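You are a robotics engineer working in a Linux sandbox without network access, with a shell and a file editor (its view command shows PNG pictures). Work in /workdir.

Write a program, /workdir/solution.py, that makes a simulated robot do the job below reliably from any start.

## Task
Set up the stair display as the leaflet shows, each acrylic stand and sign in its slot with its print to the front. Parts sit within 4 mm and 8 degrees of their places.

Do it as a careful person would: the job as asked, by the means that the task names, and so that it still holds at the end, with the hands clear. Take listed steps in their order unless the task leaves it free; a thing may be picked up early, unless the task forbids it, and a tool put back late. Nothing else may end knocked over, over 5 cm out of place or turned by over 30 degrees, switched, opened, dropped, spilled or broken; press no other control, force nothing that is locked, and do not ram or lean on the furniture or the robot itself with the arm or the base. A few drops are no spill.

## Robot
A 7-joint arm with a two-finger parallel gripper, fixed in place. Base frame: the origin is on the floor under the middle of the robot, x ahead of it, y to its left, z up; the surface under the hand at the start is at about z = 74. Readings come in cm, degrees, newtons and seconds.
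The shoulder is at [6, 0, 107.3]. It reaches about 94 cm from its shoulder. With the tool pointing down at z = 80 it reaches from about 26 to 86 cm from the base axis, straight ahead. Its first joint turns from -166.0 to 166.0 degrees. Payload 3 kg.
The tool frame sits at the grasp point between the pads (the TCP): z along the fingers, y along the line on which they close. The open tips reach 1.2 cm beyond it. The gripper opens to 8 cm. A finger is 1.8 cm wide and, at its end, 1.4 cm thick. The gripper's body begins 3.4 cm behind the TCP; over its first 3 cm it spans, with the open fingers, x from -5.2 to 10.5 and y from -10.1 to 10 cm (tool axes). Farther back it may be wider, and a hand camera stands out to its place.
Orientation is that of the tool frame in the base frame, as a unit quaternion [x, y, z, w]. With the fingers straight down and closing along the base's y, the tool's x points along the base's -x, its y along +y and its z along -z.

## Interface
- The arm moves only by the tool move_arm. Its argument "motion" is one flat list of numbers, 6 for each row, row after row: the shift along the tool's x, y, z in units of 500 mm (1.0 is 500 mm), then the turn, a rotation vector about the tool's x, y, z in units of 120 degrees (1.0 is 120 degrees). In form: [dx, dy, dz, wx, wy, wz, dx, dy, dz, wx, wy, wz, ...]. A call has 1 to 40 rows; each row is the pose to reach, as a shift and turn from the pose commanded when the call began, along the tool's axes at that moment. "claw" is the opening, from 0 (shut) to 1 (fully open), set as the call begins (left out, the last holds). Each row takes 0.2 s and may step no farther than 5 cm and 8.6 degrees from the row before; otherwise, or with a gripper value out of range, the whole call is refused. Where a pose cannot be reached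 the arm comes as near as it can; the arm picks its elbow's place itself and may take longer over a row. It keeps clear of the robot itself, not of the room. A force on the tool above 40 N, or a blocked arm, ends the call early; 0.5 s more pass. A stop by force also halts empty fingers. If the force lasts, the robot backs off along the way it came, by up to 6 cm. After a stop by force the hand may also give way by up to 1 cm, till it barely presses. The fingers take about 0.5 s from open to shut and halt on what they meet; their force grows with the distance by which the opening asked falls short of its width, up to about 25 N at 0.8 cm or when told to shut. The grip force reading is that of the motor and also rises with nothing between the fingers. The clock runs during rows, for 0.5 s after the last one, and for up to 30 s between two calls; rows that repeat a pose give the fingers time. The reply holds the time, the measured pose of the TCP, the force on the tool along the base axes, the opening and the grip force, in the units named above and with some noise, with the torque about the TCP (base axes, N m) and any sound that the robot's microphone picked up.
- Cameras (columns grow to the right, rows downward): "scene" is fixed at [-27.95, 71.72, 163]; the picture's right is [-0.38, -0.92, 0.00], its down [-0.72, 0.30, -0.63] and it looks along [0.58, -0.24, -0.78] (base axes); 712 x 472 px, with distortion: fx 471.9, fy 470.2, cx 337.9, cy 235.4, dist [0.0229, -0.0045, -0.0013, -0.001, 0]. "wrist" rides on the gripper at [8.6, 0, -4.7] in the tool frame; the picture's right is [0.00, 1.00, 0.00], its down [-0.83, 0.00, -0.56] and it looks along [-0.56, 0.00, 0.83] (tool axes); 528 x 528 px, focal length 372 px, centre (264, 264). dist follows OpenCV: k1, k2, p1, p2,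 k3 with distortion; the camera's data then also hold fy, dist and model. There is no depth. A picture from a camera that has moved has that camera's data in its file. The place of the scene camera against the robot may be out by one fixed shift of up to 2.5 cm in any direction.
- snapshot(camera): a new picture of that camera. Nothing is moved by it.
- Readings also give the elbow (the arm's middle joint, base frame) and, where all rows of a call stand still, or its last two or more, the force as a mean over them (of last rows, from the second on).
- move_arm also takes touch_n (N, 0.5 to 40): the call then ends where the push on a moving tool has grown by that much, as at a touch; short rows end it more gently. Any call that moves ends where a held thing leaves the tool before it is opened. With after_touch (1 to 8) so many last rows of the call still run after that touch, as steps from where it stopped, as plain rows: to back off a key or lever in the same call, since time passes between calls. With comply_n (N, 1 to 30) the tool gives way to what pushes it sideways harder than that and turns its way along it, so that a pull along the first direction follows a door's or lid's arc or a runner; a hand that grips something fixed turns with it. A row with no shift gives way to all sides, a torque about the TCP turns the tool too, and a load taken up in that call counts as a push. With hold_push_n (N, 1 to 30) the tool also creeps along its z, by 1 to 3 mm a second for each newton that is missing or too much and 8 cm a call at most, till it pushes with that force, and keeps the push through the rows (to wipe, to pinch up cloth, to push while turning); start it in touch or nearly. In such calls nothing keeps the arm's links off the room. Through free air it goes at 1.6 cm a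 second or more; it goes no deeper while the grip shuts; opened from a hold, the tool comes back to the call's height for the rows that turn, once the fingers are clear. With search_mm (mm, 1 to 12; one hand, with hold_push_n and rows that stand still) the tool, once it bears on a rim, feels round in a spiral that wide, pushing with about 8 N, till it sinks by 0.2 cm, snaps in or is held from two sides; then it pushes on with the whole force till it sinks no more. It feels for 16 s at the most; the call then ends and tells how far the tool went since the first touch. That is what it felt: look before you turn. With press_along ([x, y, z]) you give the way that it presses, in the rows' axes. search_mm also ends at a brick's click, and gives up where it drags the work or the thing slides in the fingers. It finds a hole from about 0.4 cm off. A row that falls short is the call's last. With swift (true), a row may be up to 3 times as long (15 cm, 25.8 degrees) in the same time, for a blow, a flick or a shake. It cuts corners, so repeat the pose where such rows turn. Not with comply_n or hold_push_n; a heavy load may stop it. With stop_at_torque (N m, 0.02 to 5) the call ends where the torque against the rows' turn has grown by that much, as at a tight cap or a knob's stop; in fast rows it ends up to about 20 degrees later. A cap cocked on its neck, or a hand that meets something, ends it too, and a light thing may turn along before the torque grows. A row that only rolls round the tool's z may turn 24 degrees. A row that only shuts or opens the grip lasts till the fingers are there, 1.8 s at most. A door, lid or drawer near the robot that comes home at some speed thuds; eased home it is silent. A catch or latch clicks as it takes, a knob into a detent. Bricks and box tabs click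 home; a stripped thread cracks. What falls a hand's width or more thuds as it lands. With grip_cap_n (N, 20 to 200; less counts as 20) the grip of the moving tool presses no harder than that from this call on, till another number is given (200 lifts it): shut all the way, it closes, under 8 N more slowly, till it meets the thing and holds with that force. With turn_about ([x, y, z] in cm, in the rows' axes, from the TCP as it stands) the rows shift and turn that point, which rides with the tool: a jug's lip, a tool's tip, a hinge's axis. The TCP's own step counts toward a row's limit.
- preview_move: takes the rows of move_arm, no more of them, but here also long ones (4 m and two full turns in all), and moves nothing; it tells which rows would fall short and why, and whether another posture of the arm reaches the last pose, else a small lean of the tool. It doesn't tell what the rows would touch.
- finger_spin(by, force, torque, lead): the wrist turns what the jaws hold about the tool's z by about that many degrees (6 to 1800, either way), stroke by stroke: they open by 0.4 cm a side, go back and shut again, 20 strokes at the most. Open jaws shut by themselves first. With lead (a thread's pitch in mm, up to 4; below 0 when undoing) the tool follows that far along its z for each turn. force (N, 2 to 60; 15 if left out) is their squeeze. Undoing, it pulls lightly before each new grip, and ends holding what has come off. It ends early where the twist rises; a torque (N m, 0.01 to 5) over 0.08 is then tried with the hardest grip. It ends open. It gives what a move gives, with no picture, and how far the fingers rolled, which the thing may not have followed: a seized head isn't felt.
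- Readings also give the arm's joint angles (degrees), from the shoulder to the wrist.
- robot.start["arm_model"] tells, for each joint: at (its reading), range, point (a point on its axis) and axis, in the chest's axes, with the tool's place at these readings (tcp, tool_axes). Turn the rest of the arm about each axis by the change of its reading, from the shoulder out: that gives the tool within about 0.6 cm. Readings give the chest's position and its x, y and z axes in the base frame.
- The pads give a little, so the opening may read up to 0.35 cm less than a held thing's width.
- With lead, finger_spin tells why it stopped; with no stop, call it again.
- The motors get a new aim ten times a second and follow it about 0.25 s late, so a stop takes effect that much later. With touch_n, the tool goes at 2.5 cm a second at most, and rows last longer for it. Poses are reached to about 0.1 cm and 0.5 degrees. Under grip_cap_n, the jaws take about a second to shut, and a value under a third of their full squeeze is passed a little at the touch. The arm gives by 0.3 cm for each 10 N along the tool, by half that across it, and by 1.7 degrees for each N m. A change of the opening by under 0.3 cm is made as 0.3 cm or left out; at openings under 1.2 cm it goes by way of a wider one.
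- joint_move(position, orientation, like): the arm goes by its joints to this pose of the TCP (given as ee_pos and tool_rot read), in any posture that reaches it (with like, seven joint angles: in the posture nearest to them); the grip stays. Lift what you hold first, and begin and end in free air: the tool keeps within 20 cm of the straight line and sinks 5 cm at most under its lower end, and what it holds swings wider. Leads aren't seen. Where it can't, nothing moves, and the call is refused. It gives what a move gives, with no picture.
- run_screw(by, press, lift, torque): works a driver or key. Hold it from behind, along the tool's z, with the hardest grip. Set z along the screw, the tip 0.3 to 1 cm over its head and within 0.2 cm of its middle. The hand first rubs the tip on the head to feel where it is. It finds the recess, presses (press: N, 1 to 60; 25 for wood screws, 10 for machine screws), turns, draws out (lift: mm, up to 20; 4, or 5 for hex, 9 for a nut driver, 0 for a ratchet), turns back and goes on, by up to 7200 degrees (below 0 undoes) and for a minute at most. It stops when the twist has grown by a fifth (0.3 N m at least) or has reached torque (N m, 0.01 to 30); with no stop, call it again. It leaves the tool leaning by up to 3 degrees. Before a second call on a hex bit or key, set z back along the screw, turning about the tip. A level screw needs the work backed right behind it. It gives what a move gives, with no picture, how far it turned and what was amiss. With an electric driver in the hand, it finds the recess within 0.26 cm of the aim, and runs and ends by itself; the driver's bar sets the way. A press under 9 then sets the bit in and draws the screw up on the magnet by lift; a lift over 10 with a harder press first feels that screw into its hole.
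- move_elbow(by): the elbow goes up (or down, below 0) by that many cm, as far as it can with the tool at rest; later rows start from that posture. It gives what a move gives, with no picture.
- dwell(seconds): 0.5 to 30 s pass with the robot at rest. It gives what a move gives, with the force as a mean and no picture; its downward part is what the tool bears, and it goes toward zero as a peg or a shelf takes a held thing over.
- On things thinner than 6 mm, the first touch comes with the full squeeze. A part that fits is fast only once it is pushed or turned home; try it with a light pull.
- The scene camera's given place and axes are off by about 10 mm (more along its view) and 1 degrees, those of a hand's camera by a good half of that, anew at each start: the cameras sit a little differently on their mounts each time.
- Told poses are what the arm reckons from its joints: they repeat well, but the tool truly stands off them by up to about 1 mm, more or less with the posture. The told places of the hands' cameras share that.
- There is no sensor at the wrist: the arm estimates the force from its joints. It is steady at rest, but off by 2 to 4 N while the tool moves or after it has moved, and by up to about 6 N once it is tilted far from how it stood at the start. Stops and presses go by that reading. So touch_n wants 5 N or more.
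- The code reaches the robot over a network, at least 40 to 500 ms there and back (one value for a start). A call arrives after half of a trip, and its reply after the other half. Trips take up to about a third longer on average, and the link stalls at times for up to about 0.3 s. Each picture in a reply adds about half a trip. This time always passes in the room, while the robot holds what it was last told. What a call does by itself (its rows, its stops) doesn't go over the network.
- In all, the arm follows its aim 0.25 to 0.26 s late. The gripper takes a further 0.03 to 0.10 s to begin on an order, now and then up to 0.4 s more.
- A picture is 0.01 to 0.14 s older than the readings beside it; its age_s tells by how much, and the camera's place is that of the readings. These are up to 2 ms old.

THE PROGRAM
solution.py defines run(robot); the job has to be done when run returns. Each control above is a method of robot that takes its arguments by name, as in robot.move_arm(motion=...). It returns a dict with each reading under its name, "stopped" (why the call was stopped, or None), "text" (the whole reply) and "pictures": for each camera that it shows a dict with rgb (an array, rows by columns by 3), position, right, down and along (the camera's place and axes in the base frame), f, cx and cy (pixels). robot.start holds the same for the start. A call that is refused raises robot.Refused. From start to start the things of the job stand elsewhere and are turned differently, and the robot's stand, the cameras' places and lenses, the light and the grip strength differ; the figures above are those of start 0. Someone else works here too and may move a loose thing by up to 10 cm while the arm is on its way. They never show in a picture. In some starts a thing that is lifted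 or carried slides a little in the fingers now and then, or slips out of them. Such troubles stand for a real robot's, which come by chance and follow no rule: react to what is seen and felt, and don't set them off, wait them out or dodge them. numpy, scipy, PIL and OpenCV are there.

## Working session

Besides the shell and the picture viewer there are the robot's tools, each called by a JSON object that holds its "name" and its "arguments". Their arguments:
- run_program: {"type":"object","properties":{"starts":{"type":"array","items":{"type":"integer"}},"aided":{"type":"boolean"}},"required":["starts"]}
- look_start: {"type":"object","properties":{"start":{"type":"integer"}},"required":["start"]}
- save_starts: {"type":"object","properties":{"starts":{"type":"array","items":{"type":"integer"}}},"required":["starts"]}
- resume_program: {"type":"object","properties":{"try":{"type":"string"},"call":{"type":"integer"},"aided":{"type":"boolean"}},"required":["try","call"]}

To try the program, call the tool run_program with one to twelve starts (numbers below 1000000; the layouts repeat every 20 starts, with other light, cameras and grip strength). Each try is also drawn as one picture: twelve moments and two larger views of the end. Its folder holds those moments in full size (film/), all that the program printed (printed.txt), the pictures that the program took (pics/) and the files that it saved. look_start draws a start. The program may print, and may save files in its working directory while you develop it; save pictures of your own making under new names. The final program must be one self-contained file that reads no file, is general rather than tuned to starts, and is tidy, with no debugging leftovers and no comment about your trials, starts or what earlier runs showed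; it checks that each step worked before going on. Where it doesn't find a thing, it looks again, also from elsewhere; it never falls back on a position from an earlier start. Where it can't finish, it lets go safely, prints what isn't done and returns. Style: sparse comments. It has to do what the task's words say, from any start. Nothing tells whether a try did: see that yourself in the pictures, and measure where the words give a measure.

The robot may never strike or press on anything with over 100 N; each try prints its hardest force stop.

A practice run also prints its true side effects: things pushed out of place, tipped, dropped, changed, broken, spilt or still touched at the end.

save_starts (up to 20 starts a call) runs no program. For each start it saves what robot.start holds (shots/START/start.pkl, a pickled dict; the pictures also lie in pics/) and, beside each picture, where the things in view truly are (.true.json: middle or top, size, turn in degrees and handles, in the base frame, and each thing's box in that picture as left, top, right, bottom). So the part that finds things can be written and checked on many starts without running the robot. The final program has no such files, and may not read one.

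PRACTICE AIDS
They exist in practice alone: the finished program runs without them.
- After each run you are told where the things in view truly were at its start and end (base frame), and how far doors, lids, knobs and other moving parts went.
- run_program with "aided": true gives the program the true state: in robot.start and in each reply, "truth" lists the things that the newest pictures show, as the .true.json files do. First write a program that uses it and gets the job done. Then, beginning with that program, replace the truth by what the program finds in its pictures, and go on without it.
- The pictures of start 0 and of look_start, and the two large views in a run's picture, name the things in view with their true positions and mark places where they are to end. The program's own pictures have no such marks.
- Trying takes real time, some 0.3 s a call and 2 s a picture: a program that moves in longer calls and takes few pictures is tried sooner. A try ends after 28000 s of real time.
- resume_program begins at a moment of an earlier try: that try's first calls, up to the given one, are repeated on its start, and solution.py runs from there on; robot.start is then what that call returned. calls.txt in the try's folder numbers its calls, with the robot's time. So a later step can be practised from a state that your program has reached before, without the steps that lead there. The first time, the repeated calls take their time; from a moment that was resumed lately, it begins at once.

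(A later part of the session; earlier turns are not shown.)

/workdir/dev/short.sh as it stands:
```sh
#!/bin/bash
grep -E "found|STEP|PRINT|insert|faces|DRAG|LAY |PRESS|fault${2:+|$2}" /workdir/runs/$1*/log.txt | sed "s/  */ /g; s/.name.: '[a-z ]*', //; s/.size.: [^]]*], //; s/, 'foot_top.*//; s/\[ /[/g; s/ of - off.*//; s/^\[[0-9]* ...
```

```bash
cd /workdir && dev/short.sh 042_start835 | head -50; tail -80 runs/042_start835/log.txt | cut -c1-220 | head -70
```

```text
p10] STEP side panel c0.0 w5.2 tcp[5.2 9.8 0. ] tilt0/1 -> (groove, 1) True rel0.2/0 up0 
p14] insert True left 0.1
p16] STEP side panel c0.0 w5.2 tcp[5.2 9.8 0. ] tilt0/1 -> (groove, -1) True rel0.2/0 up0 
p18] insert True left -0.02
p20] STEP shelf c0.1 w4.4 tcp[0.1 0. 0.5] tilt12/12 -> (step, 0) True rel0.0/0 up0 
p23] PRINT shelf: something is in the fingers way
p25] STEP shelf c0.1 w4.4 tcp[0.1 0. 0.5] tilt12/12 -> (step, 0) True rel0.0/0 up0 
p28] PRINT shelf: something is in the fingers way
p30] STEP shelf c0.2 w4.4 tcp[0.1 0. 0.5] tilt12/12 -> (step, 0) True rel0.0/0 up0 
p33] PRINT shelf: something is in the fingers way
p35] PRINT shelf: no way to grip it
p40] faces shelf 2 [9.0, 9.0]
p40] found shelf [51.29 53.16 74.11] [-0. -0. 95.4] None [{centre: [51.3, 52.9, 74.5], yaw: -85.0, tilt: 0
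p45] faces shelf 2 [9.0, 9.0]
p45] found shelf [42.01 49.88 74.12] [-0.5 -0.5 97.2] None [{centre: [42.1, 49.7, 74.5], yaw: 97.0, tilt: 0
p50] faces shelf 2 [9.0, 9.0]
p50] found shelf [59.37 49.72 74.11] [0.1 0.1 93.2] None [{centre: [59.3, 49.5, 74.5], yaw: -87.0, tilt: 0
p50] DRAG shelf False
p50] DRAG shelf False
p50] DRAG shelf False
p50] PRINT shelf: no way to grip it
p55] faces shelf 2 [9.0, 9.0]
p55] found shelf [51.3 53.11 74.15] [-0.2 -0.2 95.5] None [{centre: [51.3, 52.9, 74.5], yaw: -85.0, tilt: 0
p60] faces shelf 2 [9.0, 9.0]
p60] found shelf [41.97 49.87 74.11] [-0.7 -0.5 97.3] None [{centre: [42.1, 49.7, 74.5], yaw: 97.0, tilt: 0
p65] faces shelf 2 [9.0, 9.0]
p65] found shelf [59.38 49.74 74.13] [-0. 0.1 -86.8] None [{centre: [59.3, 49.5, 74.5], yaw: -87.0, tilt: 0
p65] DRAG shelf False
p65] DRAG shelf False
p65] DRAG shelf False
p65] PRINT shelf: no way to grip it
p70] faces shelf 2 [9.0, 9.0]
p70] found shelf [51.3 53.12 74.16] [-0.2 -0.1 95.5] None [{centre: [51.3, 52.9, 74.5], yaw: -85.0, tilt: 0
p75] faces shelf 2 [9.0, 9.0]
p75] found shelf [41.98 49.85 74.1 ] [0.5 -0.7 -82.7] None [{centre: [42.1, 49.7, 74.5], yaw: 97.0, tilt: 0
p80] faces shelf 2 [9.0, 9.0]
p80] found shelf [59.38 49.72 74.13] [-0. 0.1 -86.8] None [{centre: [59.3, 49.5, 74.5], yaw: -87.0, tilt: 0
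p80] DRAG shelf False
p80] DRAG shelf False
p80] DRAG shelf False
p80] PRINT shelf: no way to grip it
p85] faces shelf 2 [9.0, 9.0]
p85] found shelf [51.31 53.12 74.15] [0.1 -0.1 -84.5] None [{centre: [51.3, 52.9, 74.5], yaw: -85.0, tilt: 0
p90] faces shelf 2 [9.0, 9.0]
p90] found shelf [42.02 49.9 74.11] [0.4 0.7 97.3] None [{centre: [42.1, 49.7, 74.5], yaw: 97.0, tilt: 0
p95] faces shelf 2 [9.0, 9.0]
p95] found shelf [59.32 49.67 74.15] [-0.1 -0. 93.1] None [{centre: [59.3, 49.5, 74.5], yaw: -87.0, tilt: 0
p95] DRAG shelf False
p95] DRAG shelf False
p95] DRAG shelf False
[171 412s p68]   fit tray+10 v3 q0.00/0.00 n0 [0. 0. 0.] [0. 0. 0.]
[171 412s p68]   fit rack+0 v3 q0.93/0.95 n251 [ 0.02 -0.03 -0.01] [ 0.  0. -0.]
[171 412s p68]   fit shelf+0 v3 q0.92/0.93 n754 [-0.02 -0.01 -0.  ] [ 0.  -0.  -0.1]
[171 412s p68]   fit shelf+0 v3 q0.94/0.95 n755 [ 0.07 -0.05  0.  ] [ 0.   0.  -0.1]
[171 412s p68] pose_from shelf [51.31 53.05 74.11] [-0.2 -0.2 95.4] 0.94
[175 423s p70]   faces shelf 2 [9.0, 9.0]
[175 423s p70] pose_from shelf [51.3  53.12 74.16] [-0.2 -0.1 95.5] 0.93
[175 423s p70] found shelf [51.3  53.12 74.16] [-0.2 -0.1 95.5] None [{'name': 'slotted shelf', 'centre': [51.3, 52.9, 74.5], 'size': [25.6, 4.4, 1.0], 'yaw': -85.0, 'tilt': 0, 'foot_top_z': [74.0, 75.0]}]
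[175 423s p70] SEARCH shelf [42.2 49.8 74.1]
[181 440s p73]   fit base+2 v3 q0.80/0.89 n212 [-0.04  0.    0.01] [-0. -0.  0.]
[181 440s p73]   fit tray+10 v3 q0.27/0.26 n51 [-0.61  0.59 -0.02] [ 0.  -0.  -0.6]
[181 440s p73]   fit rack+0 v3 q0.81/0.88 n61 [ 0.01 -0.02 -0.01] [ 0.  -0.   0.1]
[181 440s p73]   fit shelf+0 v3 q0.94/0.94 n755 [-0.06  0.06 -0.02] [-0.  0.  0.]
[181 440s p73]   fit shelf+0 v3 q0.94/0.95 n723 [-0.01 -0.04 -0.01] [ 0.  -0.   0.1]
[181 440s p73] pose_from shelf [42.04 49.8  74.06] [  0.4  -0.6 -82.8] 0.95
[185 451s p75]   faces shelf 2 [9.0, 9.0]
[185 451s p75] pose_from shelf [41.98 49.85 74.1 ] [  0.5  -0.7 -82.7] 0.94
[185 451s p75] found shelf [41.98 49.85 74.1 ] [  0.5  -0.7 -82.7] None [{'name': 'slotted shelf', 'centre': [42.1, 49.7, 74.5], 'size': [25.6, 4.4, 1.0], 'yaw': 97.0, 'tilt': 0, 'foot_top_z': [74.0, 75.0]}]
[185 451s p75] SEARCH shelf [59.3 49.7 74.1]
[191 467s p78]   fit base+2 v3 q0.79/0.91 n409 [ 0.08  0.01 -0.01] [ 0. -0. -0.]
[191 467s p78]   fit tray+10 v3 q0.00/0.00 n0 [0. 0. 0.] [0. 0. 0.]
[191 467s p78]   fit rack+0 v3 q0.94/0.95 n359 [-0.02  0.06  0.  ] [ 0.  0. -0.]
[191 467s p78]   fit shelf+0 v3 q0.95/0.96 n755 [-0.01 -0.09 -0.02] [-0. -0. -0.]
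[191 467s p78]   fit shelf+0 v3 q0.93/0.94 n718 [ 0.05  0.16 -0.01] [-0.  0. -0.]
[191 467s p78] pose_from shelf [59.4  49.67 74.12] [ 0.  -0.  93.2] 0.94
[195 478s p80]   faces shelf 2 [9.0, 9.0]
[195 478s p80] pose_from shelf [59.38 49.72 74.13] [ -0.    0.1 -86.8] 0.94
[195 478s p80] found shelf [59.38 49.72 74.13] [ -0.    0.1 -86.8] None [{'name': 'slotted shelf', 'centre': [59.3, 49.5, 74.5], 'size': [25.6, 4.4, 1.0], 'yaw': -87.0, 'tilt': 0, 'foot_top_z': [74.0, 75.0]}]
[195 478s p80] DRAG shelf False
[195 478s p80] DRAG shelf False
[195 478s p80] DRAG shelf False
[195 478s p80] BLOCKERS shelf []
[195 478s p80] BLOCKERS shelf []
[195 478s p80] BLOCKERS shelf []
[195 478s p80] PRINT shelf: no way to grip it
[195 478s p80] SEARCH shelf [51.3 53.1 74.1]
[201 499s p83]   fit base+2 v3 q0.78/0.95 n346 [-0.04 -0.01 -0.  ] [ 0. -0. -0.]
[201 499s p83]   fit tray+10 v3 q0.00/0.00 n0 [0. 0. 0.] [0. 0. 0.]
[201 499s p83]   fit rack+0 v3 q0.94/0.95 n252 [ 0.01 -0.04 -0.01] [ 0.   0.  -0.1]
[201 499s p83]   fit shelf+0 v3 q0.93/0.93 n754 [ 0.    0.01 -0.  ] [-0.   0.  -0.1]
[201 499s p83]   fit shelf+0 v3 q0.94/0.95 n755 [ 0.05 -0.05  0.  ] [ 0.   0.  -0.1]
[201 499s p83] pose_from shelf [51.3  53.06 74.11] [  0.2  -0.1 -84.6] 0.94
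[205 510s p85]   faces shelf 2 [9.0, 9.0]
[205 510s p85] pose_from shelf [51.31 53.12 74.15] [  0.1  -0.1 -84.5] 0.93
[205 510s p85] found shelf [51.31 53.12 74.15] [  0.1  -0.1 -84.5] None [{'name': 'slotted shelf', 'centre': [51.3, 52.9, 74.5], 'size': [25.6, 4.4, 1.0], 'yaw': -85.0, 'tilt': 0, 'foot_top_z': [74.0, 75.0]}]
[205 510s p85] SEARCH shelf [42.1 49.8 74.1]
[211 526s p88]   fit base+2 v3 q0.81/0.89 n214 [-0.04  0.01  0.01] [-0. -0.  0.]
[211 526s p88]   fit tray+10 v3 q0.27/0.26 n51 [-0.57  0.57 -0.02] [ 0.  -0.  -0.6]
[211 526s p88]   fit rack+0 v3 q0.84/0.90 n60 [-0.   -0.01 -0.01] [0.  0.  0.1]
[211 526s p88]   fit shelf+0 v3 q0.94/0.95 n755 [ 0.05 -0.05 -0.02] [ 0. -0.  0.]
[211 526s p88]   fit shelf+0 v3 q0.95/0.95 n723 [-0.   -0.03 -0.01] [ 0.  -0.   0.1]
[211 526s p88] pose_from shelf [42.04 49.8  74.07] [-0.6 -0.5 97.2] 0.95
[215 543s p89] REPOSTURE [ 36.05  42.44 116.  ] [36.08, 42.46, 115.98] [51.7, -7.6, 2.8, 114.2, 0.4, 73.2, -0.2]
[217 548s p90]   faces shelf 2 [9.0, 9.0]
[217 548s p90] pose_from shelf [42.02 49.9  74.11] [ 0.4  0.7 97.3] 0.93
[217 548s p90] found shelf [42.02 49.9  74.11] [ 0.4  0.7 97.3] None [{'name': 'slotted shelf', 'centre': [42.1, 49.7, 74.5], 'size': [25.6, 4.4, 1.0], 'yaw': 97.0, 'tilt': 0, 'foot_top_z': [74.0, 75.0]}]
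[217 548s p90] SEARCH shelf [59.3 49.7 74.1]
[223 567s p93]   fit base+2 v3 q0.80/0.92 n410 [ 0.06 -0.02 -0.02] [ 0.  0. -0.]
[223 567s p93]   fit tray+10 v3 q0.00/0.00 n0 [0. 0. 0.] [0. 0. 0.]
[223 567s p93]   fit rack+0 v3 q0.94/0.95 n344 [ 0.04  0.01 -0.  ] [ 0.   0.  -0.1]
[223 567s p93]   fit shelf+0 v3 q0.93/0.94 n753 [ 0.04  0.05 -0.01] [ 0.  -0.  -0.1]
[223 567s p93]   fit shelf+0 v3 q0.91/0.92 n714 [-0.1  -0.07 -0.01] [-0.  -0.  -0.1]
[223 567s p93] pose_from shelf [59.31 49.62 74.09] [ 0.  -0.  93.1] 0.94
[227 578s p95]   faces shelf 2 [9.0, 9.0]
[227 578s p95] pose_from shelf [59.32 49.67 74.15] [-0.1 -0.  93.1] 0.93
[227 578s p95] found shelf [59.32 49.67 74.15] [-0.1 -0.  93.1] None [{'name': 'slotted shelf', 'centre': [59.3, 49.5, 74.5], 'size': [25.6, 4.4, 1.0], 'yaw': -87.0, 'tilt': 0, 'foot_top_z': [74.0, 75.0]}]
[227 578s p95] DRAG shelf False
[227 578s p95] DRAG shelf False
[227 578s p95] DRAG shelf False
[227 578s p95] BLOCKERS shelf []
```

```bash
cd /workdir && cat dev/src/30_arm.py dev/src/60_hand.py dev/debug.py
```

```text
# ---------------------------------------------------------------- arm

SHOULDER = np.array([6.0, 0.0, 107.3])
DOWN = turn(Y, 180)


def polar(bearing, radius):
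    return np.array([SHOULDER[0], SHOULDER[1], TABLE]) + rot(np.radians(bearing) * Z) @ (radius, 0, 0)


def bearing_of(point):
    return np.degrees(np.arctan2(point[1] - SHOULDER[1], point[0] - SHOULDER[0]))


def posture(tools):
    """Elbow-up posture for tool poses: shoulder-wrist distance, joints 6 and 7, wrist and elbow."""
    x, y, z = tools[:, :3, 0], tools[:, :3, 1], tools[:, :3, 2]
    flange = tools[:, :3, 3] - 20.7 * z - SHOULDER
    forearm = unit(flange * (1, 1, 0))
    side = np.cross(Z, forearm)
    for _ in range(4):
        out = unit(forearm - z * (forearm * z).sum(1, keepdims=True))
        out *= np.where((np.cross(out, z) * side).sum(1, keepdims=True) < -.8, -1, 1)
        wrist = flange - 8.8 * out
        span = np.linalg.norm(wrist, axis=1)
        level = unit(wrist * (1, 1, 0))
        rise = np.arcsin(wrist[:, 2] / span)
        bend = np.arccos(np.clip((span ** 2 + 39.28 ** 2 - 32.66 ** 2) / (2 * 39.28 * span), -1, 1))
        pitch = (rise - bend - .212)[:, None]
        forearm = level * np.cos(pitch) + Z * np.sin(pitch)
    q6 = np.degrees(np.arctan2((forearm * out).sum(1), (forearm * z).sum(1)))
    q7 = (np.degrees(np.arctan2((out * y).sum(1), -(out * x).sum(1))) + 225) % 360 - 225
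    return span, q6, q7, wrist + SHOULDER, forearm


def strain(tools):
    """How awkward tool poses are for the arm; inf where they are out of reach."""
    span, q6, q7 = posture(tools)[:3]
    spare = np.minimum(q7 + 209, 119 - q7)
    cost = (np.clip(span - 67, 0, None) / 4) ** 2 + (np.clip(25 - spare, 0, None) / 20) ** 2
    cost += (np.clip(30 - q6, 0, None) / 25) ** 2 + 8 * ((q6 < 3) | (spare < 4))
    return np.where((span < 71.4) & (span > 27) & (spare > -7) & (q6 > -30) & (q6 < 165), cost, np.inf)


def to_polar(T, q7=None):
    """Bearing, radius, height, lean (two angles) and twist of a tool pose."""
    d = T[:3, 3] - SHOULDER
    bearing = np.arctan2(d[1], d[0])
    R = rot(-bearing * Z) @ T[:3, :3] @ DOWN[:3, :3]
    lean = unit(np.cross(Z, R[:, 2])) * np.arccos(np.clip(R[2, 2], -1, 1))
    R = rot(-lean) @ R
    near = -np.radians(posture(T[None])[2][0] if q7 is None else q7)
    twist = (np.arctan2(R[1, 0], R[0, 0]) - near + np.pi) % (2 * np.pi) - np.pi + near
    return np.array([bearing, np.hypot(d[0], d[1]), T[2, 3], lean[0], lean[1], twist])


def from_polar(c):
    R = rot(c[0] * Z)
    return pose(R @ (c[1], 0, 0) + (SHOULDER[0], SHOULDER[1], c[2]),
                R @ rot((c[3], c[4], 0)) @ rot(c[5] * Z) @ DOWN[:3, :3])


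def swing(A, B, q7=None):
    """Closely spaced poses from A to B, round the robot and within the range of its last joint."""
    a, b = to_polar(A, q7), to_polar(B)
    d = abs(b - a)
    n = int(max(d[0] * max(a[1], b[1]) + d[1], d[2], 20 * np.linalg.norm(d[3:]))) + 2
    return [from_polar(a + (b - a) * t) for t in np.linspace(0, 1, n)]


def paced(path, step, sink, angle=7.0):
    """Rows along a path, at most step (sink when going down) and angle apart, easing in and out."""
    cost = [0.0]
    for A, B in zip(path, path[1:]):
        d, w = apart(A, B)
        cost.append(cost[-1] + max(d / step, (A[2, 3] - B[2, 3]) / sink, w / angle, 1e-6))
    n = int(np.ceil(cost[-1] + 1))
    pace = np.ones(n)
    pace[[0, -1]] = .5
    at = np.interp(np.cumsum(pace) / pace.sum() * cost[-1], cost, range(len(path)))
    return [blend(path[i], path[i + 1], t - i) for t in at for i in [min(int(t), len(path) - 2)]]


class Arm:
    def __init__(self, robot):
        self.robot = robot
        self.read(robot.start)
        self.aim = self.tool.copy()

    def read(self, reply):
        self.tool = pose(reply["ee_pos"], Rotation.from_quat(reply["tool_rot"]).as_matrix())
        self.gap = reply["finger_gap"]
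        self.force = np.array(reply["contact_force"], float)
        self.joints = np.array(reply["joint angles"], float)
        self.stopped = reply.get("stopped")

    def rows(self, poses):
        rows, last = [], np.zeros(3)
        for D in inv(self.aim) @ np.array(poses):
            short = np.degrees(rotvec(D))
            last = min((short, short - 360 * unit(short)), key=lambda r: np.linalg.norm(r - last))
            rows += [*D[:3, 3] / 50, *last / 120]
        return [float(v) for v in rows]

    def run(self, poses, gap=None, **options):
        """Goes through the poses; True if the last one was reached."""
        if gap is not None:
            options["claw"] = float(np.clip(gap / 8, 0, 1))
        for i in range(0, len(poses), 40):
            chunk = poses[i:i + 40]
            self.read(self.robot.move_arm(motion=self.rows(chunk), **options))
            d, w = apart(chunk[-1], self.tool)
            if self.stopped or d > .8 or w > 3:
                self.aim = self.tool.copy()
                return False
            # The commanded pose is never told; the readings scatter round it.
            self.aim = blend(chunk[-1], self.tool, .3 if d < .2 and w < .8 else .9)
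        return True

    def reposture(self, T, joints):
        try:
            self.read(self.robot.joint_move(position=T[:3, 3].tolist(), like=[float(q) for q in joints],
                                            orientation=Rotation.from_matrix(T[:3, :3]).as_quat().tolist()))
        except self.robot.Refused:
            return
        self.aim = T.copy() if not self.stopped and max(apart(T, self.tool) * np.array([4, 1])) < 1 else self.tool.copy()

    def grip(self, gap):
        self.run([self.aim] * 3, gap)
        return self.gap

    def can_follow(self, poses):
        picks = np.unique(np.linspace(0, len(poses) - 1, 30).round().astype(int))
        try:
            reply = self.robot.preview_move(motion=self.rows([poses[i] for i in picks]))
        except self.robot.Refused:
            return True
        return "fall short" not in reply["text"]


# ---------------------------------------------------------------- moving about and looking

class Trouble(Exception):
    """A step did not work; what is known of the things has been brought up to date."""


class Dropped(Trouble):
    pass


class Askew(Trouble):
    """How the held part sits in the fingers is not known."""


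class Stuck(Trouble):
    """Trying again at once would not help."""


class Relief:
    """Heights of the known things, widened by a margin."""

    def __init__(self, points):
        self.height = np.full((300, 300), TABLE)
        np.maximum.at(self.height, self.cells(points), points[:, 2])
        self.height = maximum_filter(self.height, 5)

    @staticmethod
    def cells(points):
        return tuple(np.moveaxis(np.clip(points[..., :2] + 150, 0, 299).astype(int), -1, 0))

    def lift(self, tools, points):
        """How far each pose has to rise for the hand, with these points on it, to pass over everything."""
        tools = np.array(tools)
        ring = np.array([(0, 0, -7), (5, 0, -4), (-5, 0, -4), (0, 5, -4), (0, -5, -4)])
        points = np.concatenate([points @ tools[:, :3, :3].transpose(0, 2, 1) + tools[:, None, :3, 3],
                                 (forearm_balls(tools)[:, :, None] + ring).reshape(len(tools), -1, 3)], 1)
        return np.maximum((self.height[self.cells(points)] + 1.8 - points[..., 2]).max(1), 0)


class Hand:
    """The arm with its camera, moving among the known things."""

    def __init__(self, robot, world):
        self.robot, self.world, self.arm = robot, world, Arm(robot)
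        self.camera = inv(self.arm.tool) @ View(robot.start["pictures"]["wrist"]).told
        self.mount, self.balance = np.eye(4), np.ones(3)
        self.held, self.hold, self.grip = None, None, None

    def snap(self):
        view = View(self.robot.snapshot(camera="wrist")["pictures"]["wrist"], self.mount, self.balance)
        view.tool = view.told @ inv(self.camera)
        view.hand = [Body("finger", FINGER, ("black",), view.tool @ turn(Z, a) @ shift(0, self.arm.gap / 2, 0))
                     for a in (0, 180)]
        if self.held:
            self.held.T = view.tool @ inv(self.hold)
        return view

    def bulk(self, gap):
        points = hand_points(gap)
        return np.vstack([points, apply(inv(self.hold), self.held.shape.points[::7])]) if self.held else points

    def relief(self):
        return Relief(self.world.points(self.held))

    def above(self, T, gap):
        return shift(0, 0, self.relief().lift([T], self.bulk(gap))[0]) @ T

    def route(self, A, B, gap, q7=None):
        """Straight up, over whatever is in the way, and straight down."""
        path = swing(A, B, q7)
        z = np.array([T[2, 3] for T in path])
        high = z + self.relief().lift(path, self.bulk(gap))
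        high = (high - .4 * abs(np.arange(len(z)) - np.arange(len(z))[:, None])).max(1)
        high = np.minimum(np.maximum.accumulate(high), np.maximum.accumulate(high[::-1])[::-1])
        return [shift(0, 0, h - T[2, 3]) @ T for T, h in zip(path, high)]

    def run(self, poses, gap=None, **options):
        reached = self.arm.run(poses, gap, **options)
        if self.held:
            self.held.T = self.arm.tool @ inv(self.hold)
            if self.arm.gap < self.grip.width - .3 - .1 * self.grip.width or "left the tool" in (self.arm.stopped or ""):
                raise Dropped(f"the {self.held.name} slipped out of the fingers")
        return reached

    def line(self, T, step=2.0, **options):
        return self.run(paced([self.arm.aim, T], step, step), **options)

    def travel(self, T, gap=None):
        start = self.arm.aim
        path = self.route(start, T, max(self.arm.gap, gap or 0), self.arm.joints[6])
        legs = [([start, path[0]], 2.5), (path, 3.2 if self.held else 4.5), ([path[-1], T], 1.4)]
        rows = [row for leg, step in legs if max(apart(leg[0], leg[-1])) > .05 for row in paced(leg, step, 1.6)]
        if not self.run(rows + [T], gap):
            blocked = self.arm.stopped
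            self.line(shift(0, 0, 3) @ self.arm.aim)
            raise Trouble(f"the arm did not get there ({blocked})")

    def straighten(self):
        """Brings the elbow back over the hand, high above everything, once it has wandered to the side."""
        if abs(self.arm.joints[2]) > 55 and not self.held:
            bearing = bearing_of(self.arm.aim[:3, 3])
            T = pose(polar(bearing, 52) + 42 * Z) @ turn(Z, bearing) @ DOWN
            with contextlib.suppress(Trouble):
                self.travel(T)
            if self.arm.tool[2, 3] > TABLE + 34:
                self.arm.reposture(T, (bearing, 10, 0, 100, 0, 10, 0))

    def look(self, target, distance, elevation, bearing=None, unlike=()):
        """A view of a point, from near the bearing if one is given, and from none like those in unlike."""
        self.straighten()
        bearings, tips = np.meshgrid(np.arange(0, 360, 15) + (bearing or 0), (0, -10, -20, -30, 10))
        bearings, tips = bearings.ravel(), tips.ravel()
        cameras = [pose(target) @ turn(Z, b - 90) @ turn(X, -90 - elevation - tip) @ turn(Z, 180) @ shift(0, 0, -distance)
                   for b, tip in zip(bearings, tips)]
        tools = np.array(cameras) @ inv(self.camera @ self.mount)
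        lift = self.relief().lift(tools, self.bulk(8))
        tools[:, 2, 3] += lift
        cost = strain(tools) + (lift / 3) ** 2 + (tips / 8) ** 2 + [apart(T, self.arm.aim)[1] / 200 for T in tools]
        if bearing is not None:
            cost += (wrap(bearings - bearing) / 12) ** 2
        for view in unlike:
            cost += (np.clip(85 - abs(wrap(bearings - view.bearing)), 0, None) / 25) ** 2
        for i in np.argsort(cost)[:min(4, np.isfinite(cost).sum())]:
            try:
                self.travel(tools[i], None if self.held else 8)
            except Dropped:
                raise
            except Trouble:
                continue
            view = self.snap()
            view.bearing = bearings[i]
            return view
        raise Stuck("no place to look from")


# ---- development only
import pickle as _pk, time as _tm, traceback as _tb, builtins as _bi
_log = open("log.txt", "w", buffering=1); _shots = []; _state = {"clock": 0, "calls": 0, "truth": None}
def _p(*a): _bi.print(f"[{_state['calls']} {_state['clock']:.0f}s p{len(_shots)}]", *a, file=_log)
def print(*a):
    _p("PRINT", *a); _bi.print(*a)
    if a[0] == "Stopped:": _p(_tb.format_exc())
def _f(T): return f"{T[:3,3].round(2)} {np.degrees(rotvec(T)).round(1)}"
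def _wrap(cls, name, post=None, pre=None):
    old = getattr(cls, name)
    def new(self, *a, **k):
        if pre: pre(self, *a, **k)
        r = old(self, *a, **k)
        if post: post(self, r, *a, **k)
        return r
    setattr(cls, name, new)
class _Robot:
    def __init__(s, r): s.r = r; s.start = r.start; s.Refused = r.Refused
    def __getattr__(s, n):
        def call(**k):
            o = getattr(s.r, n)(**k); _state["calls"] += 1; _state["clock"] = o.get("clock", _state["clock"])
            if n == "snapshot": _state["truth"] = o.get("truth"); _state["pic"] = o["pictures"]
            if n == "preview_move" and "fall short" in o["text"]: _p("preview", o["text"][:260])
            if n == "joint_move": _p("REPOSTURE", np.round(k["position"], 2), o["ee_pos"], o["joint angles"])
            if "hold_push_n" in k: _p("  push", o["ee_pos"], o["contact_force"])
            if o.get("stopped") or "heard" in o.get("text", ""): _p("  stop:", (o.get("stopped") or "")[:60], [l for l in o["text"].split("\n") if "heard" in l], o.get("ee_pos"), o.get("contact_force"), o.get("finger_gap"))
            return o
        return call
def _snap(self, v):
    w = self.world
    _shots.append(dict(pic=_state["pic"]["wrist"], mount=self.mount, balance=self.balance, tool=v.tool, gap=self.arm.gap, truth=_state["truth"], call=_state["calls"],
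        poses=[b.T for b in w.bodies], held=w.bodies.index(self.held) if self.held else None,
        seats=[(p.seat.slot, p.seat.proper, p.seat.local) if p.seat else None for p in w.parts]))
    if not _state["truth"] is None and self.held:
        t = min([t for t in _state["truth"] if self.held.name.split()[-1] in t["name"]] or [None], key=lambda t: t and np.linalg.norm(t["centre"] - self.held.middle))
        if t: _p("  held truth-est", (t["centre"] - self.held.middle).round(2), "tilt", t["tilt"])
_wrap(Hand, "snap", _snap)
_fit = least_move
def least_move(bodies, views, others, frame, *a):
    r = _fit(bodies, views, others, frame, *a)
    if _state.get("quiet", 0) == 0: _p(f"  fit {bodies[0].name}+{len(bodies)-1} v{len(views)} q{r.quality:.2f}/{r.first:.2f} n{r.count}", _f(inv(frame) @ r.move @ frame))
    return r
def _quiet(cls, name):
    old = getattr(cls, name)
    def new(*a, **k):
        _state["quiet"] = _state.get("quiet", 0) + 1
        try: return old(*a, **k)
        finally: _state["quiet"] -= 1
    setattr(cls, name, new)
for _n in ("survey", "detect", "pose_from"): _quiet(Finder, _n)
_wrap(Finder, "survey", lambda s, r: _p("survey mount", _f(s.hand.mount), "base", _f(s.world.base.T), "bare", len(s.world.bare), [p.seat.slot[1] for p in s.world.stands]))
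_wrap(Finder, "detect", lambda s, r, b, *a, **k: _p("detect", b.name, r and _f(b.T)))
_wrap(Finder, "pose_from", lambda s, r, b, *a, **k: _p("pose_from", b.name, r[0] is not None and _f(r[0] @ shift(*b.shape.middle)), round(r[1], 2)))
def _step(s, st):
    g = GRIPS[st.part.shape][st.grip]; A, B = st.part.T @ st.take @ g.tool, st.seat.T @ st.release @ g.tool
    _p(f"STEP {st.part.name} c{st.cost:.1f} w{g.width:.1f} tcp{g.tool[:3,3].round(1)} tilt{np.degrees(np.arccos(min(1,-A[2,2]))):.0f}/{np.degrees(np.arccos(min(1,-B[2,2]))):.0f} -> {st.seat.slot} {st.seat.proper} rel{st.release[1,3]:.1f}/{np.degrees(rotvec(st.release)[0]):.0f} up{st.run_up} {'rough' * g.rough}")
_wrap(Job, "pick", lambda s, r, st: _p("  picked gap", s.arm.gap, "q", s.arm.joints.round()), _step)
_wrap(Job, "insert", lambda s, r, goal, beyond: _p("  insert", r < .3, "left", round(r, 2), "of", "-", "off", (inv(goal) @ s.arm.tool)[:2, 3].round(2), s.arm.force))
_wrap(Job, "fault", lambda s, r, p, v: r and _p("  fault", p.name, r))
_wrap(Job, "press", None, lambda s, p: _p("PRESS", p.name))
_wrap(Job, "drag", lambda s, r, p: _p("DRAG", p.name, r))
_wrap(Job, "lay", lambda s, r, T: _p("LAY done"), lambda s, T: _p("LAY", _f(T)))
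_wrap(World, "blockers", lambda s, r, p: _p("BLOCKERS", p.name, [b.name for b in r]))
_wrap(Job, "inspect", None, lambda s: _p("INSPECT"))
_wrap(Finder, "search", lambda s, r, p, *a: _p("found", p.name, _f(p.T @ shift(*p.shape.middle)), p.seat and p.seat.slot, [t for t in _state["truth"] or [] if p.name.split()[-1] in t["name"] and np.linalg.norm(t["centre"] - p.middle) < 8]), lambda s, p, c, *a: _p("SEARCH", p.name, np.round(c, 1)))
_run = run
def run(robot):
    t = _tm.time()
    try: _run(_Robot(robot))
    except Exception: _p(_tb.format_exc()); _bi.print(_tb.format_exc()[-600:])
    for s in _shots: s["pic"] = dict(s["pic"], rgb=cv2.imencode(".png", s["pic"]["rgb"])[1])
    _pk.dump(_shots, open("shots.pkl", "wb")); _p("real", round(_tm.time() - t), "cpu", round(_tm.process_time()))
_wrap(Finder, "see_faces", lambda s, r, b, v, o: _p("  faces", b.name, len(v), [round(float(print_side(b, [u], o)), 1) for u in r]))

_sh = Finder.see_held
def _see_held(s, v, *a):
    T = s.hand.held.T; r = _sh(s, v, *a); f = fit([s.hand.held], [v], s.world.known(s.hand.held), v.tool, np.full(6, .01))
    _p(f"  held {s.hand.held.name} {r} q{f.quality:.2f} n{f.count}", _f(inv(T) @ s.hand.held.T)); return r
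Finder.see_held = _see_held
```

```bash
cd /workdir && sed -n '/STEP shelf/,/no way to grip/p' runs/042_start835/log.txt | cut -c1-220 | head -60; python3 dev/shot.py 042_start835 a 20,21,22,25 .7 2
```

```text
[61 125s p20] STEP shelf c0.1 w4.4 tcp[0.1 0.  0.5] tilt12/12 -> ('step', 0) True rel0.0/0 up0 
[63 131s p21]   fit shelf+0 v1 q0.46/0.45 n127 [-0.06  0.04 -0.04] [ 0.  -0.   0.1]
[63 131s p21]   fit shelf+0 v1 q0.48/0.47 n127 [-0.06  0.05 -0.06] [ 0.  -0.   0.1]
[65 134s p22] detect shelf [42.05 49.78 74.77] [-0.   0.  97.2]
[67 141s p23]   fit shelf+0 v1 q0.83/0.84 n129 [ 0.14 -0.02 -0.09] [ 0.  -0.   0.1]
[69 145s p23]   stop: stopped in row 8: the force on the tool changed by as much a [] [42.08, 50.0, 75.56] [0.0, 1.4, -0.5] 5.98
[71 147s p23] PRINT shelf: something is in the fingers' way
[71 147s p23] INSPECT
[73 152s p24]   fit base+2 v1 q0.84/0.93 n507 [-0.08  0.01 -0.01] [-0.   0.  -0.1]
[75 156s p25]   fit base+2 v2 q0.83/0.89 n985 [-0.03 -0.02 -0.01] [-0. -0. -0.]
[75 156s p25]   fit side panel+0 v2 q0.86/0.85 n246 [-0.01  0.01 -0.  ] [-0.2  0.2 -0.1]
[75 156s p25]   fit side panel+0 v2 q0.79/0.79 n314 [-0.03  0.01 -0.02] [0.  0.2 0. ]
[76 156s p25] STEP shelf c0.1 w4.4 tcp[0.1 0.  0.5] tilt12/12 -> ('step', 0) True rel0.0/0 up0 
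[78 163s p26]   fit shelf+0 v1 q0.41/0.42 n128 [-0.08  0.09 -0.01] [ 0.  -0.   0.1]
[78 163s p26]   fit shelf+0 v1 q0.41/0.42 n128 [-0.08  0.1  -0.02] [ 0.  -0.   0.1]
[80 167s p27] detect shelf [51.26 53.01 74.77] [-0.   0.  95.4]
[82 173s p28]   fit shelf+0 v1 q0.89/0.88 n129 [ 0.12 -0.01 -0.07] [ 0.  -0.   0.1]
[86 179s p28] PRINT shelf: something is in the fingers' way
[86 179s p28] INSPECT
[88 184s p29]   fit base+2 v1 q0.85/0.93 n508 [-0.03 -0.   -0.01] [-0.  0. -0.]
[90 188s p30]   fit base+2 v2 q0.83/0.87 n985 [ 0.02 -0.02 -0.  ] [-0. -0.  0.]
[90 188s p30]   fit side panel+0 v2 q0.85/0.85 n246 [-0.  0.  0.] [-0.3  0.1 -0.1]
[90 188s p30]   fit side panel+0 v2 q0.80/0.80 n314 [-0.03  0.01 -0.01] [0.1 0.2 0. ]
[91 188s p30] STEP shelf c0.2 w4.4 tcp[0.1 0.  0.5] tilt12/12 -> ('step', 0) True rel0.0/0 up0 
[93 195s p31]   fit shelf+0 v1 q0.44/0.44 n127 [-0.06 -0.02 -0.02] [ 0.  -0.   0.1]
[93 195s p31]   fit shelf+0 v1 q0.45/0.44 n128 [-0.06 -0.03 -0.04] [ 0.  -0.   0.1]
[95 199s p32] detect shelf [59.34 49.57 74.77] [-0.   0.  93.2]
[97 205s p33]   fit shelf+0 v1 q0.91/0.89 n129 [ 0.13  0.03 -0.08] [ 0. -0.  0.]
[101 212s p33] PRINT shelf: something is in the fingers' way
[101 212s p33] INSPECT
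[103 216s p34]   fit base+2 v1 q0.85/0.94 n509 [-0.02  0.02 -0.01] [-0. -0.  0.]
[105 220s p35]   fit base+2 v2 q0.83/0.88 n985 [ 0.01 -0.02 -0.  ] [-0. -0.  0.]
[105 220s p35]   fit side panel+0 v2 q0.86/0.86 n245 [-0.01  0.01  0.01] [-0.2  0.2 -0.1]
[105 220s p35]   fit side panel+0 v2 q0.79/0.79 n314 [-0.03  0.   -0.01] [0.1 0.1 0. ]
[105 220s p35] PRINT shelf: no way to grip it
```

View /workdir/v/a.png

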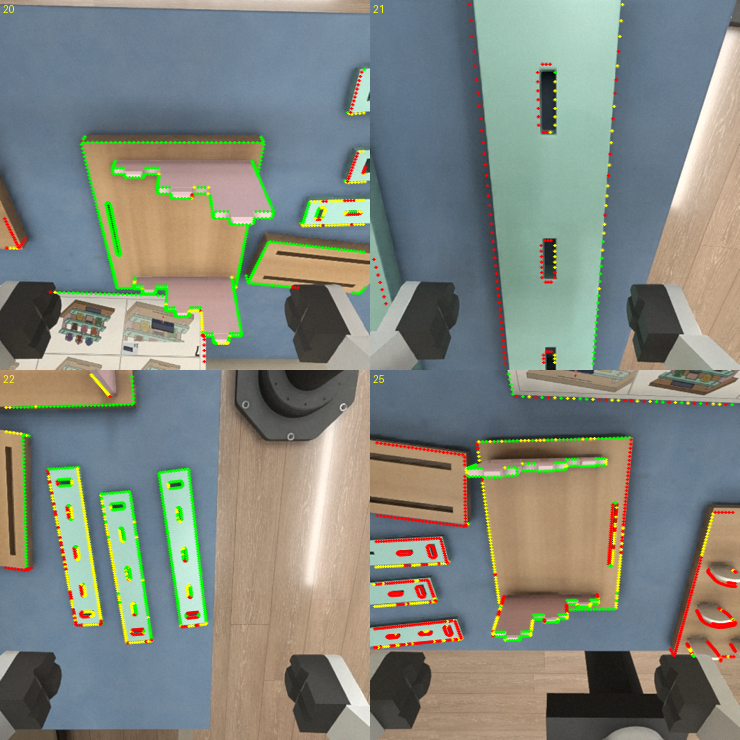

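```bash
cd /workdir && head -30 runs/042_start835/log.txt | cut -c1-200; grep -h "survey mount" runs/04*/log.txt runs/03[1-9]*/log.txt | cut -c1-150; cat dev/src/15_parts.py
```

```text
[9 11s p4] detect base [62.73 18.6  76.84] [ 0.4 -0.2  0.7]
[9 11s p4] detect leaflet [80.29  2.76 74.63] [ 45.8 -48.1 -83.2]
[9 11s p4] detect tray [ 52.51 -15.33  76.1 ] [ -0.   -0.  -91.4]
[9 11s p4] detect shelf [51.58 52.55 74.95] [ 0.   0.  94.9]
[9 11s p4] detect shelf [42.35 49.42 74.96] [ 0.   0.  96.7]
[9 11s p4] detect shelf [59.56 49.07 74.95] [ 0.   0.  92.7]
[9 11s p4] detect rack [71.03 40.85 76.18] [ -0.1   0.  -98.2]
[22 51s p10] survey mount [ 0.41 -0.16  1.05] [ 0.4 -0.1 -0.4] base [62.57 18.86 75.81] [0.  0.  1.2] bare 1411 [5, 1, 3, 2, 7, 0, 4, 8, 6]
[23 51s p10] STEP side panel c0.0 w5.2 tcp[5.2 9.8 0. ] tilt0/1 -> ('groove', 1) True rel0.2/0 up0 
[25 57s p11]   fit rack+2 v1 q0.49/0.85 n233 [-0.07 -0.05 -0.05] [0.  0.  0.1]
[25 57s p11]   fit rack+2 v1 q0.53/0.85 n233 [-0.09 -0.08 -0.07] [0.  0.  0.3]
[27 61s p12] detect rack [70.94 41.52 76.03] [  0.   -0.1 -98. ]
[29 66s p13]   fit rack+2 v1 q0.69/0.62 n240 [-0.06 -0.26 -0.04] [ 0.  -0.   0.2]
[29 66s p13]   fit side panel+0 v1 q0.76/0.77 n131 [ 0.01 -0.01 -0.04] [ 0.3 -0.   0.1]
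[33 74s p13]   picked gap 5.21 q [  15.   45.   20.   86.  -18.   52. -131.]
[35 81s p14]   held truth-est [-0.23 -0.17  0.36] tilt 1
[35 81s p14]   held side panel True q0.67 n113 [-0.05 -0.03 -0.13] [ 1.   0.1 -0.1]
[35 81s p14]   fit base+0 v1 q0.96/0.96 n105 [0.09 0.   0.  ] [ 0. -0. -0.]
[38 87s p14]   insert True left 0.1 of - off [0.02 0.07] [-0.5  1.  -1. ]
[43 92s p16]   fit base+1 v1 q0.86/0.95 n293 [0.01 0.02 0.02] [0.  0.  0.1]
[43 92s p16]   fit side panel+0 v1 q0.83/0.83 n156 [ 0.02 -0.02 -0.  ] [ 0.1 -0.1 -0.1]
[44 92s p16] STEP side panel c0.0 w5.2 tcp[5.2 9.8 0. ] tilt0/1 -> ('groove', -1) True rel0.2/0 up0 
[46 99s p17]   fit rack+1 v1 q0.77/0.80 n204 [ 0.02 -0.   -0.02] [ 0. -0.  0.]
[46 99s p17]   fit side panel+0 v1 q0.79/0.79 n127 [ 0.01 -0.   -0.05] [ 0.2 -0.   0. ]
[50 106s p17]   picked gap 5.21 q [  16.   54.   18.   68.  -18.   60. -136.]
[52 113s p18]   held truth-est [-0.23 -0.09  0.35] tilt 1
[52 113s p18]   held side panel True q0.80 n106 [-0.04 -0.01 -0.14] [ 0.7 -0.  -0.1]
[52 113s p18]   fit base+1 v1 q0.89/0.89 n155 [ 0.02  0.07 -0.02] [0.  0.  0.1]
[55 119s p18]   insert True left -0.02 of - off [0.04 0.03] [-1.5 -0.4 -1.3]
[60 125s p20]   fit base+2 v1 q0.84/0.92 n529 [-0.02 -0.01  0.  ] [ 0.  -0.   0.1]
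[23 54s p10] survey mount [-0.3   0.47  0.46] [-0.5 -0.2  0.4] base [ 47.18 -37.41  76.2 ] [  0.    0.  -32.2] bare 1386 [5, 1, 3, 2, 7, 0, 4, 8, 6]
[22 51s p10] survey mount [ 0.41 -0.16  1.05] [ 0.4 -0.1 -0.4] base [62.57 18.86 75.81] [0.  0.  1.2] bare 1411 [5, 1, 3, 2, 7, 0, 4, 8, 6]
[21 49s p10] survey mount [-0.26  0.53  0.35] [-0.3 -0.6 -0.3] base [62.47 17.65 76.2 ] [  0.    0.  175.3] bare 1522 [5, 1, 3, 2, 7, 0, 4, 8, 6]
[22 61s p10] survey mount [-0.28 -0.87  0.32] [-0.2 -0.1 -0.5] base [39.64 62.5  76.17] [  -0.   -0. -133.] bare 1362 [5, 1, 3, 2, 7, 0, 4, 8, 6]
[21 49s p10] survey mount [-0.06 -0.17  0.36] [-0.   0.1  0.3] base [47.44 46.59 76.18] [ 0.   0.  42.6] bare 1343 [5, 1, 3, 2, 7, 0, 4, 8, 6]
[24 67s p10] survey mount [-0.29  0.13  0.39] [ 0.5  0.  -0.3] base [41.77 65.66 76.11] [  -0.    -0.  -133.7] bare 1452 [5, 1, 3, 2, 7, 0, 4, 8, 6]
[21 56s p10] survey mount [-0.32 -0.36  0.67] [ 0.3 -0.1 -0. ] base [46.57 53.68 76.15] [ 0.   0.  36.4] bare 1367 [5, 1, 3, 2, 7, 0, 4, 8, 6]
[22 49s p10] survey mount [0.22 0.1  0.17] [0.  0.1 0.3] base [29.84 47.81 75.97] [  -0.    -0.  -140.2] bare 1364 [5, 1, 3, 2, 7, 0, 4, 8, 6]
[22 50s p10] survey mount [ 0.42  0.15 -0.79] [-0.5 -0.2 -0.2] base [61.4  16.83 76.2 ] [  0.    0.  -38.9] bare 1522 [5, 1, 3, 2, 7, 0, 4, 8, 6]
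[21 51s p10] survey mount [-0.71  0.1  -0.48] [ 0.3 -0.1 -0. ] base [48.6  52.89 76.23] [  0.    0.  141.9] bare 1243 [5, 1, 3, 2, 7, 0, 4, 8, 6]
[22 57s p10] survey mount [-0.04 -0.2   0.67] [-0.3  0.1  0.3] base [63.73 25.65 76.21] [ 0.   0.  -0.4] bare 1481 [5, 1, 3, 2, 7, 0, 4, 8, 6]
[21 53s p10] survey mount [ 0.5  -0.17 -0.93] [ 0.7  0.6 -0.1] base [36.17 46.15 75.97] [ 0.   0.  34.6] bare 1310 [5, 1, 3, 2, 7, 0, 4, 8, 6]
[22 51s p10] survey mount [-0.62 -0.54 -1.18] [-0.2  0.3  0.1] base [59.93 17.8  76.2 ] [  0.    0.  -42.5] bare 1483 [5, 1, 3, 2, 7, 0, 4, 8, 6]
[22 62s p10] survey mount [ 0.08 -0.66  1.18] [-0.1  0.1  0.4] base [39.39 46.8  76.12] [ 0.  0. 66.] bare 1360 [5, 1, 3, 2, 7, 0, 4, 8, 6]
[21 51s p10] survey mount [-0.06 -0.17  0.1 ] [-0.5 -0.6 -0.7] base [38.05 42.15 76.28] [  -0.    -0.  -121.1] bare 1397 [5, 1, 3, 2, 7, 0, 4, 8, 6]
[21 52s p10] survey mount [-0.14  0.3   0.03] [-0.2 -0.1  0.2] base [56.06 21.38 76.23] [  0.    0.  -87.1] bare 1400 [5, 1, 3, 2, 7, 0, 4, 8, 6]
[22 52s p10] survey mount [0.2  0.09 0.18] [0.  0.1 0.3] base [29.84 47.81 75.96] [  -0.    -0.  -140.2] bare 1365 [5, 1, 3, 2, 7, 0, 4, 8, 6]
[21 52s p10] survey mount [ 0.41  0.2  -0.86] [-0.5 -0.2 -0.2] base [61.4  16.82 76.26] [  0.    0.  -38.9] bare 1520 [5, 1, 3, 2, 7, 0, 4, 8, 6]
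[21 56s p10] survey mount [ 0.5  -0.18 -0.94] [ 0.7  0.6 -0.1] base [36.18 46.15 75.97] [ 0.   0.  34.6] bare 1315 [5, 1, 3, 2, 7, 0, 4, 8, 6]
[22 64s p10] survey mount [ 0.08 -0.67  1.19] [-0.1  0.1  0.4] base [39.4  46.8  76.11] [ 0.  0. 66.] bare 1355 [5, 1, 3, 2, 7, 0, 4, 8, 6]
[21 53s p10] survey mount [0.28 0.15 0.39] [ 0.1 -0.6  0. ] base [51.23 18.74 76.23] [ 0.   0.  96.5] bare 1539 [5, 1, 3, 2, 7, 0, 4, 8, 6]
[21 52s p10] survey mount [ 0.17 -0.03  0.24] [-0.4 -0.3 -0.3] base [41.04 47.38 76.19] [ 0.   0.  46.1] bare 1408 [5, 1, 3, 2, 7, 0, 4, 8, 6]
[22 65s p10] survey mount [0.03 0.29 0.5 ] [-0.  -0.3 -0.1] base [58.73 11.84 76.2 ] [  0.    0.  -88.3] bare 1506 [5, 1, 3, 2, 7, 0, 4, 8, 6]
[21 54s p10] survey mount [ 0.02 -0.13  0.03] [-0.2  0.3  0.4] base [56.74 13.26 76.17] [  -0.   -0. -119.] bare 1444 [5, 1, 3, 2, 7, 0, 4, 8, 6]
[21 50s p10] survey mount [-0.08  0.05  1.18] [ 0.4 -0.2  0.2] base [ 47.27 -37.41  76.29] [  0.    0.  -32.2] bare 1403 [5, 1, 3, 2, 7, 0, 4, 8, 6]
[21 54s p10] survey mount [-0.37  0.35  0.44] [-0.5  0.2  0.5] base [62.53 18.75 76.21] [0. 0. 1.] bare 1391 [5, 1, 3, 2, 7, 0, 4, 8, 6]
[21 54s p10] survey mount [ 0.25 -0.32 -0.34] [0.1 0.7 0.2] base [62.46 17.57 76.2 ] [  0.    0.  175.3] bare 1542 [5, 1, 3, 2, 7, 0, 4, 8, 6]
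[22 63s p10] survey mount [ 0.38 -0.42 -0.45] [ 0.1 -0.1 -0.3] base [39.69 62.53 76.19] [  -0.   -0. -133.] bare 1373 [5, 1, 3, 2, 7, 0, 4, 8, 6]
[21 57s p10] survey mount [0.17 0.12 0.05] [0.3 0.6 0.4] base [47.47 46.71 76.18] [ 0.   0.  42.6] bare 1352 [5, 1, 3, 2, 7, 0, 4, 8, 6]
[22 64s p10] survey mount [ 0.06 -0.51  0.85] [ 0.4  0.4 -0.5] base [41.88 65.72 76.19] [  -0.    -0.  -133.8] bare 1458 [5, 1, 3, 2, 7, 0, 4, 8, 6]
[21 52s p10] survey mount [0.13 0.09 0.93] [ 0.2 -0.2  0.6] base [46.57 53.68 76.23] [ 0.   0.  36.4] bare 1374 [5, 1, 3, 2, 7, 0, 4, 8, 6]
[21 55s p10] survey mount [-0.3  -0.52 -0.29] [ 0.3  0.4 -0.2] base [29.79 47.8  76.21] [  -0.    -0.  -140.1] bare 1355 [5, 1, 3, 2, 7, 0, 4, 8, 6]
[21 53s p10] survey mount [ 0.41 -0.44 -0.95] [-0.5 -0.3 -0.2] base [61.37 16.89 76.21] [  0.    0.  -38.8] bare 1537 [5, 1, 3, 2, 7, 0, 4, 8, 6]
[21 50s p10] survey mount [-0.17 -0.09  0.35] [ 0.3 -0.1 -0.1] base [48.63 52.9  76.16] [  0.    0.  141.9] bare 1235 [5, 1, 3, 2, 7, 0, 4, 8, 6]
[22 53s p10] survey mount [ 0.21 -0.8   1.53] [-0.4 -0.3  0. ] base [63.65 25.68 76.2 ] [ 0.   0.  -0.3] bare 1485 [5, 1, 3, 2, 7, 0, 4, 8, 6]
[22 64s p10] survey mount [-0.28 -0.27 -0.84] [-0.   0.6 -0.6] base [36.12 46.14 76.15] [ 0.   0.  34.6] bare 1318 [5, 1, 3, 2, 7, 0, 4, 8, 6]
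[22 55s p10] survey mount [-0.31  0.09 -0.7 ] [1.  0.1 0.3] base [60.12 17.74 76.21] [  0.    0.  -42.5] bare 1485 [5, 1, 3, 2, 7, 0, 4, 8, 6]
[21 52s p10] survey mount [ 0.28 -0.34 -1.01] [ 0.7 -0.3 -0.3] base [39.35 46.82 76.18] [ 0.   0.  65.9] bare 1332 [5, 1, 3, 2, 7, 0, 4, 8, 6]
[22 59s p10] survey mount [ 0.2  -0.27  0.59] [ 0.6 -0.5  0.4] base [38.22 42.25 76.13] [  -0.    -0.  -121.2] bare 1417 [5, 1, 3, 2, 7, 0, 4, 8, 6]
[21 56s p10] survey mount [-0.17 -0.08 -0.73] [-1.2  0.3 -0.3] base [56.03 21.43 76.56] [  0.    0.  -87.1] bare 1457 [5, 1, 3, 2, 7, 0, 4, 8, 6]
[21 53s p10] survey mount [-0.05 -0.47 -0.68] [-0. -0. -0.] base [51.33 18.64 76.1 ] [ 0.   0.  96.4] bare 1542 [5, 1, 3, 2, 7, 0, 4, 8, 6]
[22 61s p10] survey mount [-0.11 -0.38 -0.71] [ 0.5 -0.4 -0.3] base [41.11 47.42 76.2 ] [ 0.   0.  46.1] bare 1415 [5, 1, 3, 2, 7, 0, 4, 8, 6]
[22 63s p10] survey mount [ 0.43 -0.12 -0.35] [-0.3 -0.7  0.2] base [58.68 11.86 76.18] [  0.    0.  -88.4] bare 1461 [5, 1, 3, 2, 7, 0, 4, 8, 6]
[21 52s p10] survey mount [-0.09 -0.67 -0.02] [-0.1  0.5  0.2] base [56.67 13.33 76.2 ] [  -0.    -0.  -118.9] bare 1501 [5, 1, 3, 2, 7, 0, 4, 8, 6]


# ---------------------------------------------------------------- the parts
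# Flat parts have x across, y up and z out of the printed face; blocks and shelves have z up.

UPRIGHT = turn(X, 90)


def tongue(x, y0, y1, width, half, taper=.25, bevel=.15):
    """A tab from y0 to its chamfered end at y1."""
    waist = y1 + taper * np.sign(y0 - y1)
    return np.array([(x + sx * (width / 2 - cut), y, sz * (half - cut)) for sx in (-1, 1) for sz in (-1, 1)
                     for y, cut in ((y0, 0), (waist, 0), (y1, bevel))])


def block(w, d, h, slots, step=.5):
    return Shape([box_corners((-w / 2, w / 2, -d / 2, d / 2, -h, 0))], slots, step)


def stand(right, left=None):
    outline = [(1.8, 1), *right, *[(-x, y) for x, y in (left or right)], (-1.8, 1)]
    return Shape([prism(outline, .25), tongue(0, 1, 0, 2, .25)], step=.2)


STEPS = ((-5.2, 3.0), (0.0, 6.6), (5.2, 10.2))
TRAY_SLOTS = [(x, y) for y in (-10.5, -3, 4.5) for x in (-8, 0, 8)]
BASE = block(27, 20, 2.2, [rectangle(.88, 15.7, x, 1.2) for x in (-10.8, 10.8)] + [rectangle(10.09, .55, 0, -8.5)])
TRAY = block(23, 28, 2.0, [])
RACK = block(20, 10, 2.2, [])
SHELF = block(25.6, 4.4, 1.0, [rectangle(.92, 2.11, x) for x in (-10.8, 10.8)]
              + [rectangle(2.09, .55, x) for x in (-6.4, 0, 6.4)], .4)
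PANEL = Shape([tongue(0, 3, 0, 15.6, .4, .3, .2)]
              + [prism(rectangle(5.2, h - 3, x, h / 2 + 1.5), .4) for x, h in STEPS[1:]]
              + [tongue(x - .2, h, h + 1, 2, .4, .3, .2) for x, h in STEPS], step=.35)
PLATE = Shape([tongue(0, 4, 0, 10, .25)], step=.25)
STANDS = {
    "cloud": stand([(2.36, 3.22), (2.24, 3.84), (.97, 5.05), (.3, 5.35)]),
    "star": stand([(2.29, 4.35), (.15, 5.96)]),
    "fish": stand([(2.38, 2.65), (2.36, 4.78), (.16, 5.35)], [(2.28, 3.55), (2.12, 4.33), (1.47, 5.05), (.66, 5.35)]),
    "cat": stand([(2.06, 3.6), (1.79, 5.84), (1.58, 6.0)]),
    "rabbit": stand([(2.07, 3.7), (1.92, 4.16), (1.14, 6.26), (.81, 6.48)]),
    "bear": stand([(2.05, 3.58), (1.98, 5.03), (1.77, 5.47), (1.26, 5.68)]),
    "frog": stand([(2.05, 3.58), (1.98, 5.0), (1.77, 5.45), (1.2, 5.7)]),
    "price": stand([(2.38, 1), (2.38, 5.38)]),
    "bird": stand([(2.06, 3.66), (1.88, 4.43), (1.25, 5.06), (.4, 5.36)]),
}
LEAFLET = Shape([prism(rectangle(42, 29.7, 0, 14.85), .1)], step=.8)

# The outer side and the end of each fingertip, as the wrist camera sees them with the hand open.
TIPS = Shape([box_corners((-.88, .88, y, y + 1.18, -.3, .99)) for y in (-5.43, 4.25)], step=.08)
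TIPS.edges = np.array([e for e in TIPS.edges if e[0, 0] > .87 and (abs(e[0, 1]) > 5.42 or e[0, 2] > .98)])

# The leaflet's rows from the front to the back, each from left to right.
ROWS = (("frog", "price", "bird"), ("cat", "rabbit", "bear"), ("cloud", "star", "fish"))
```

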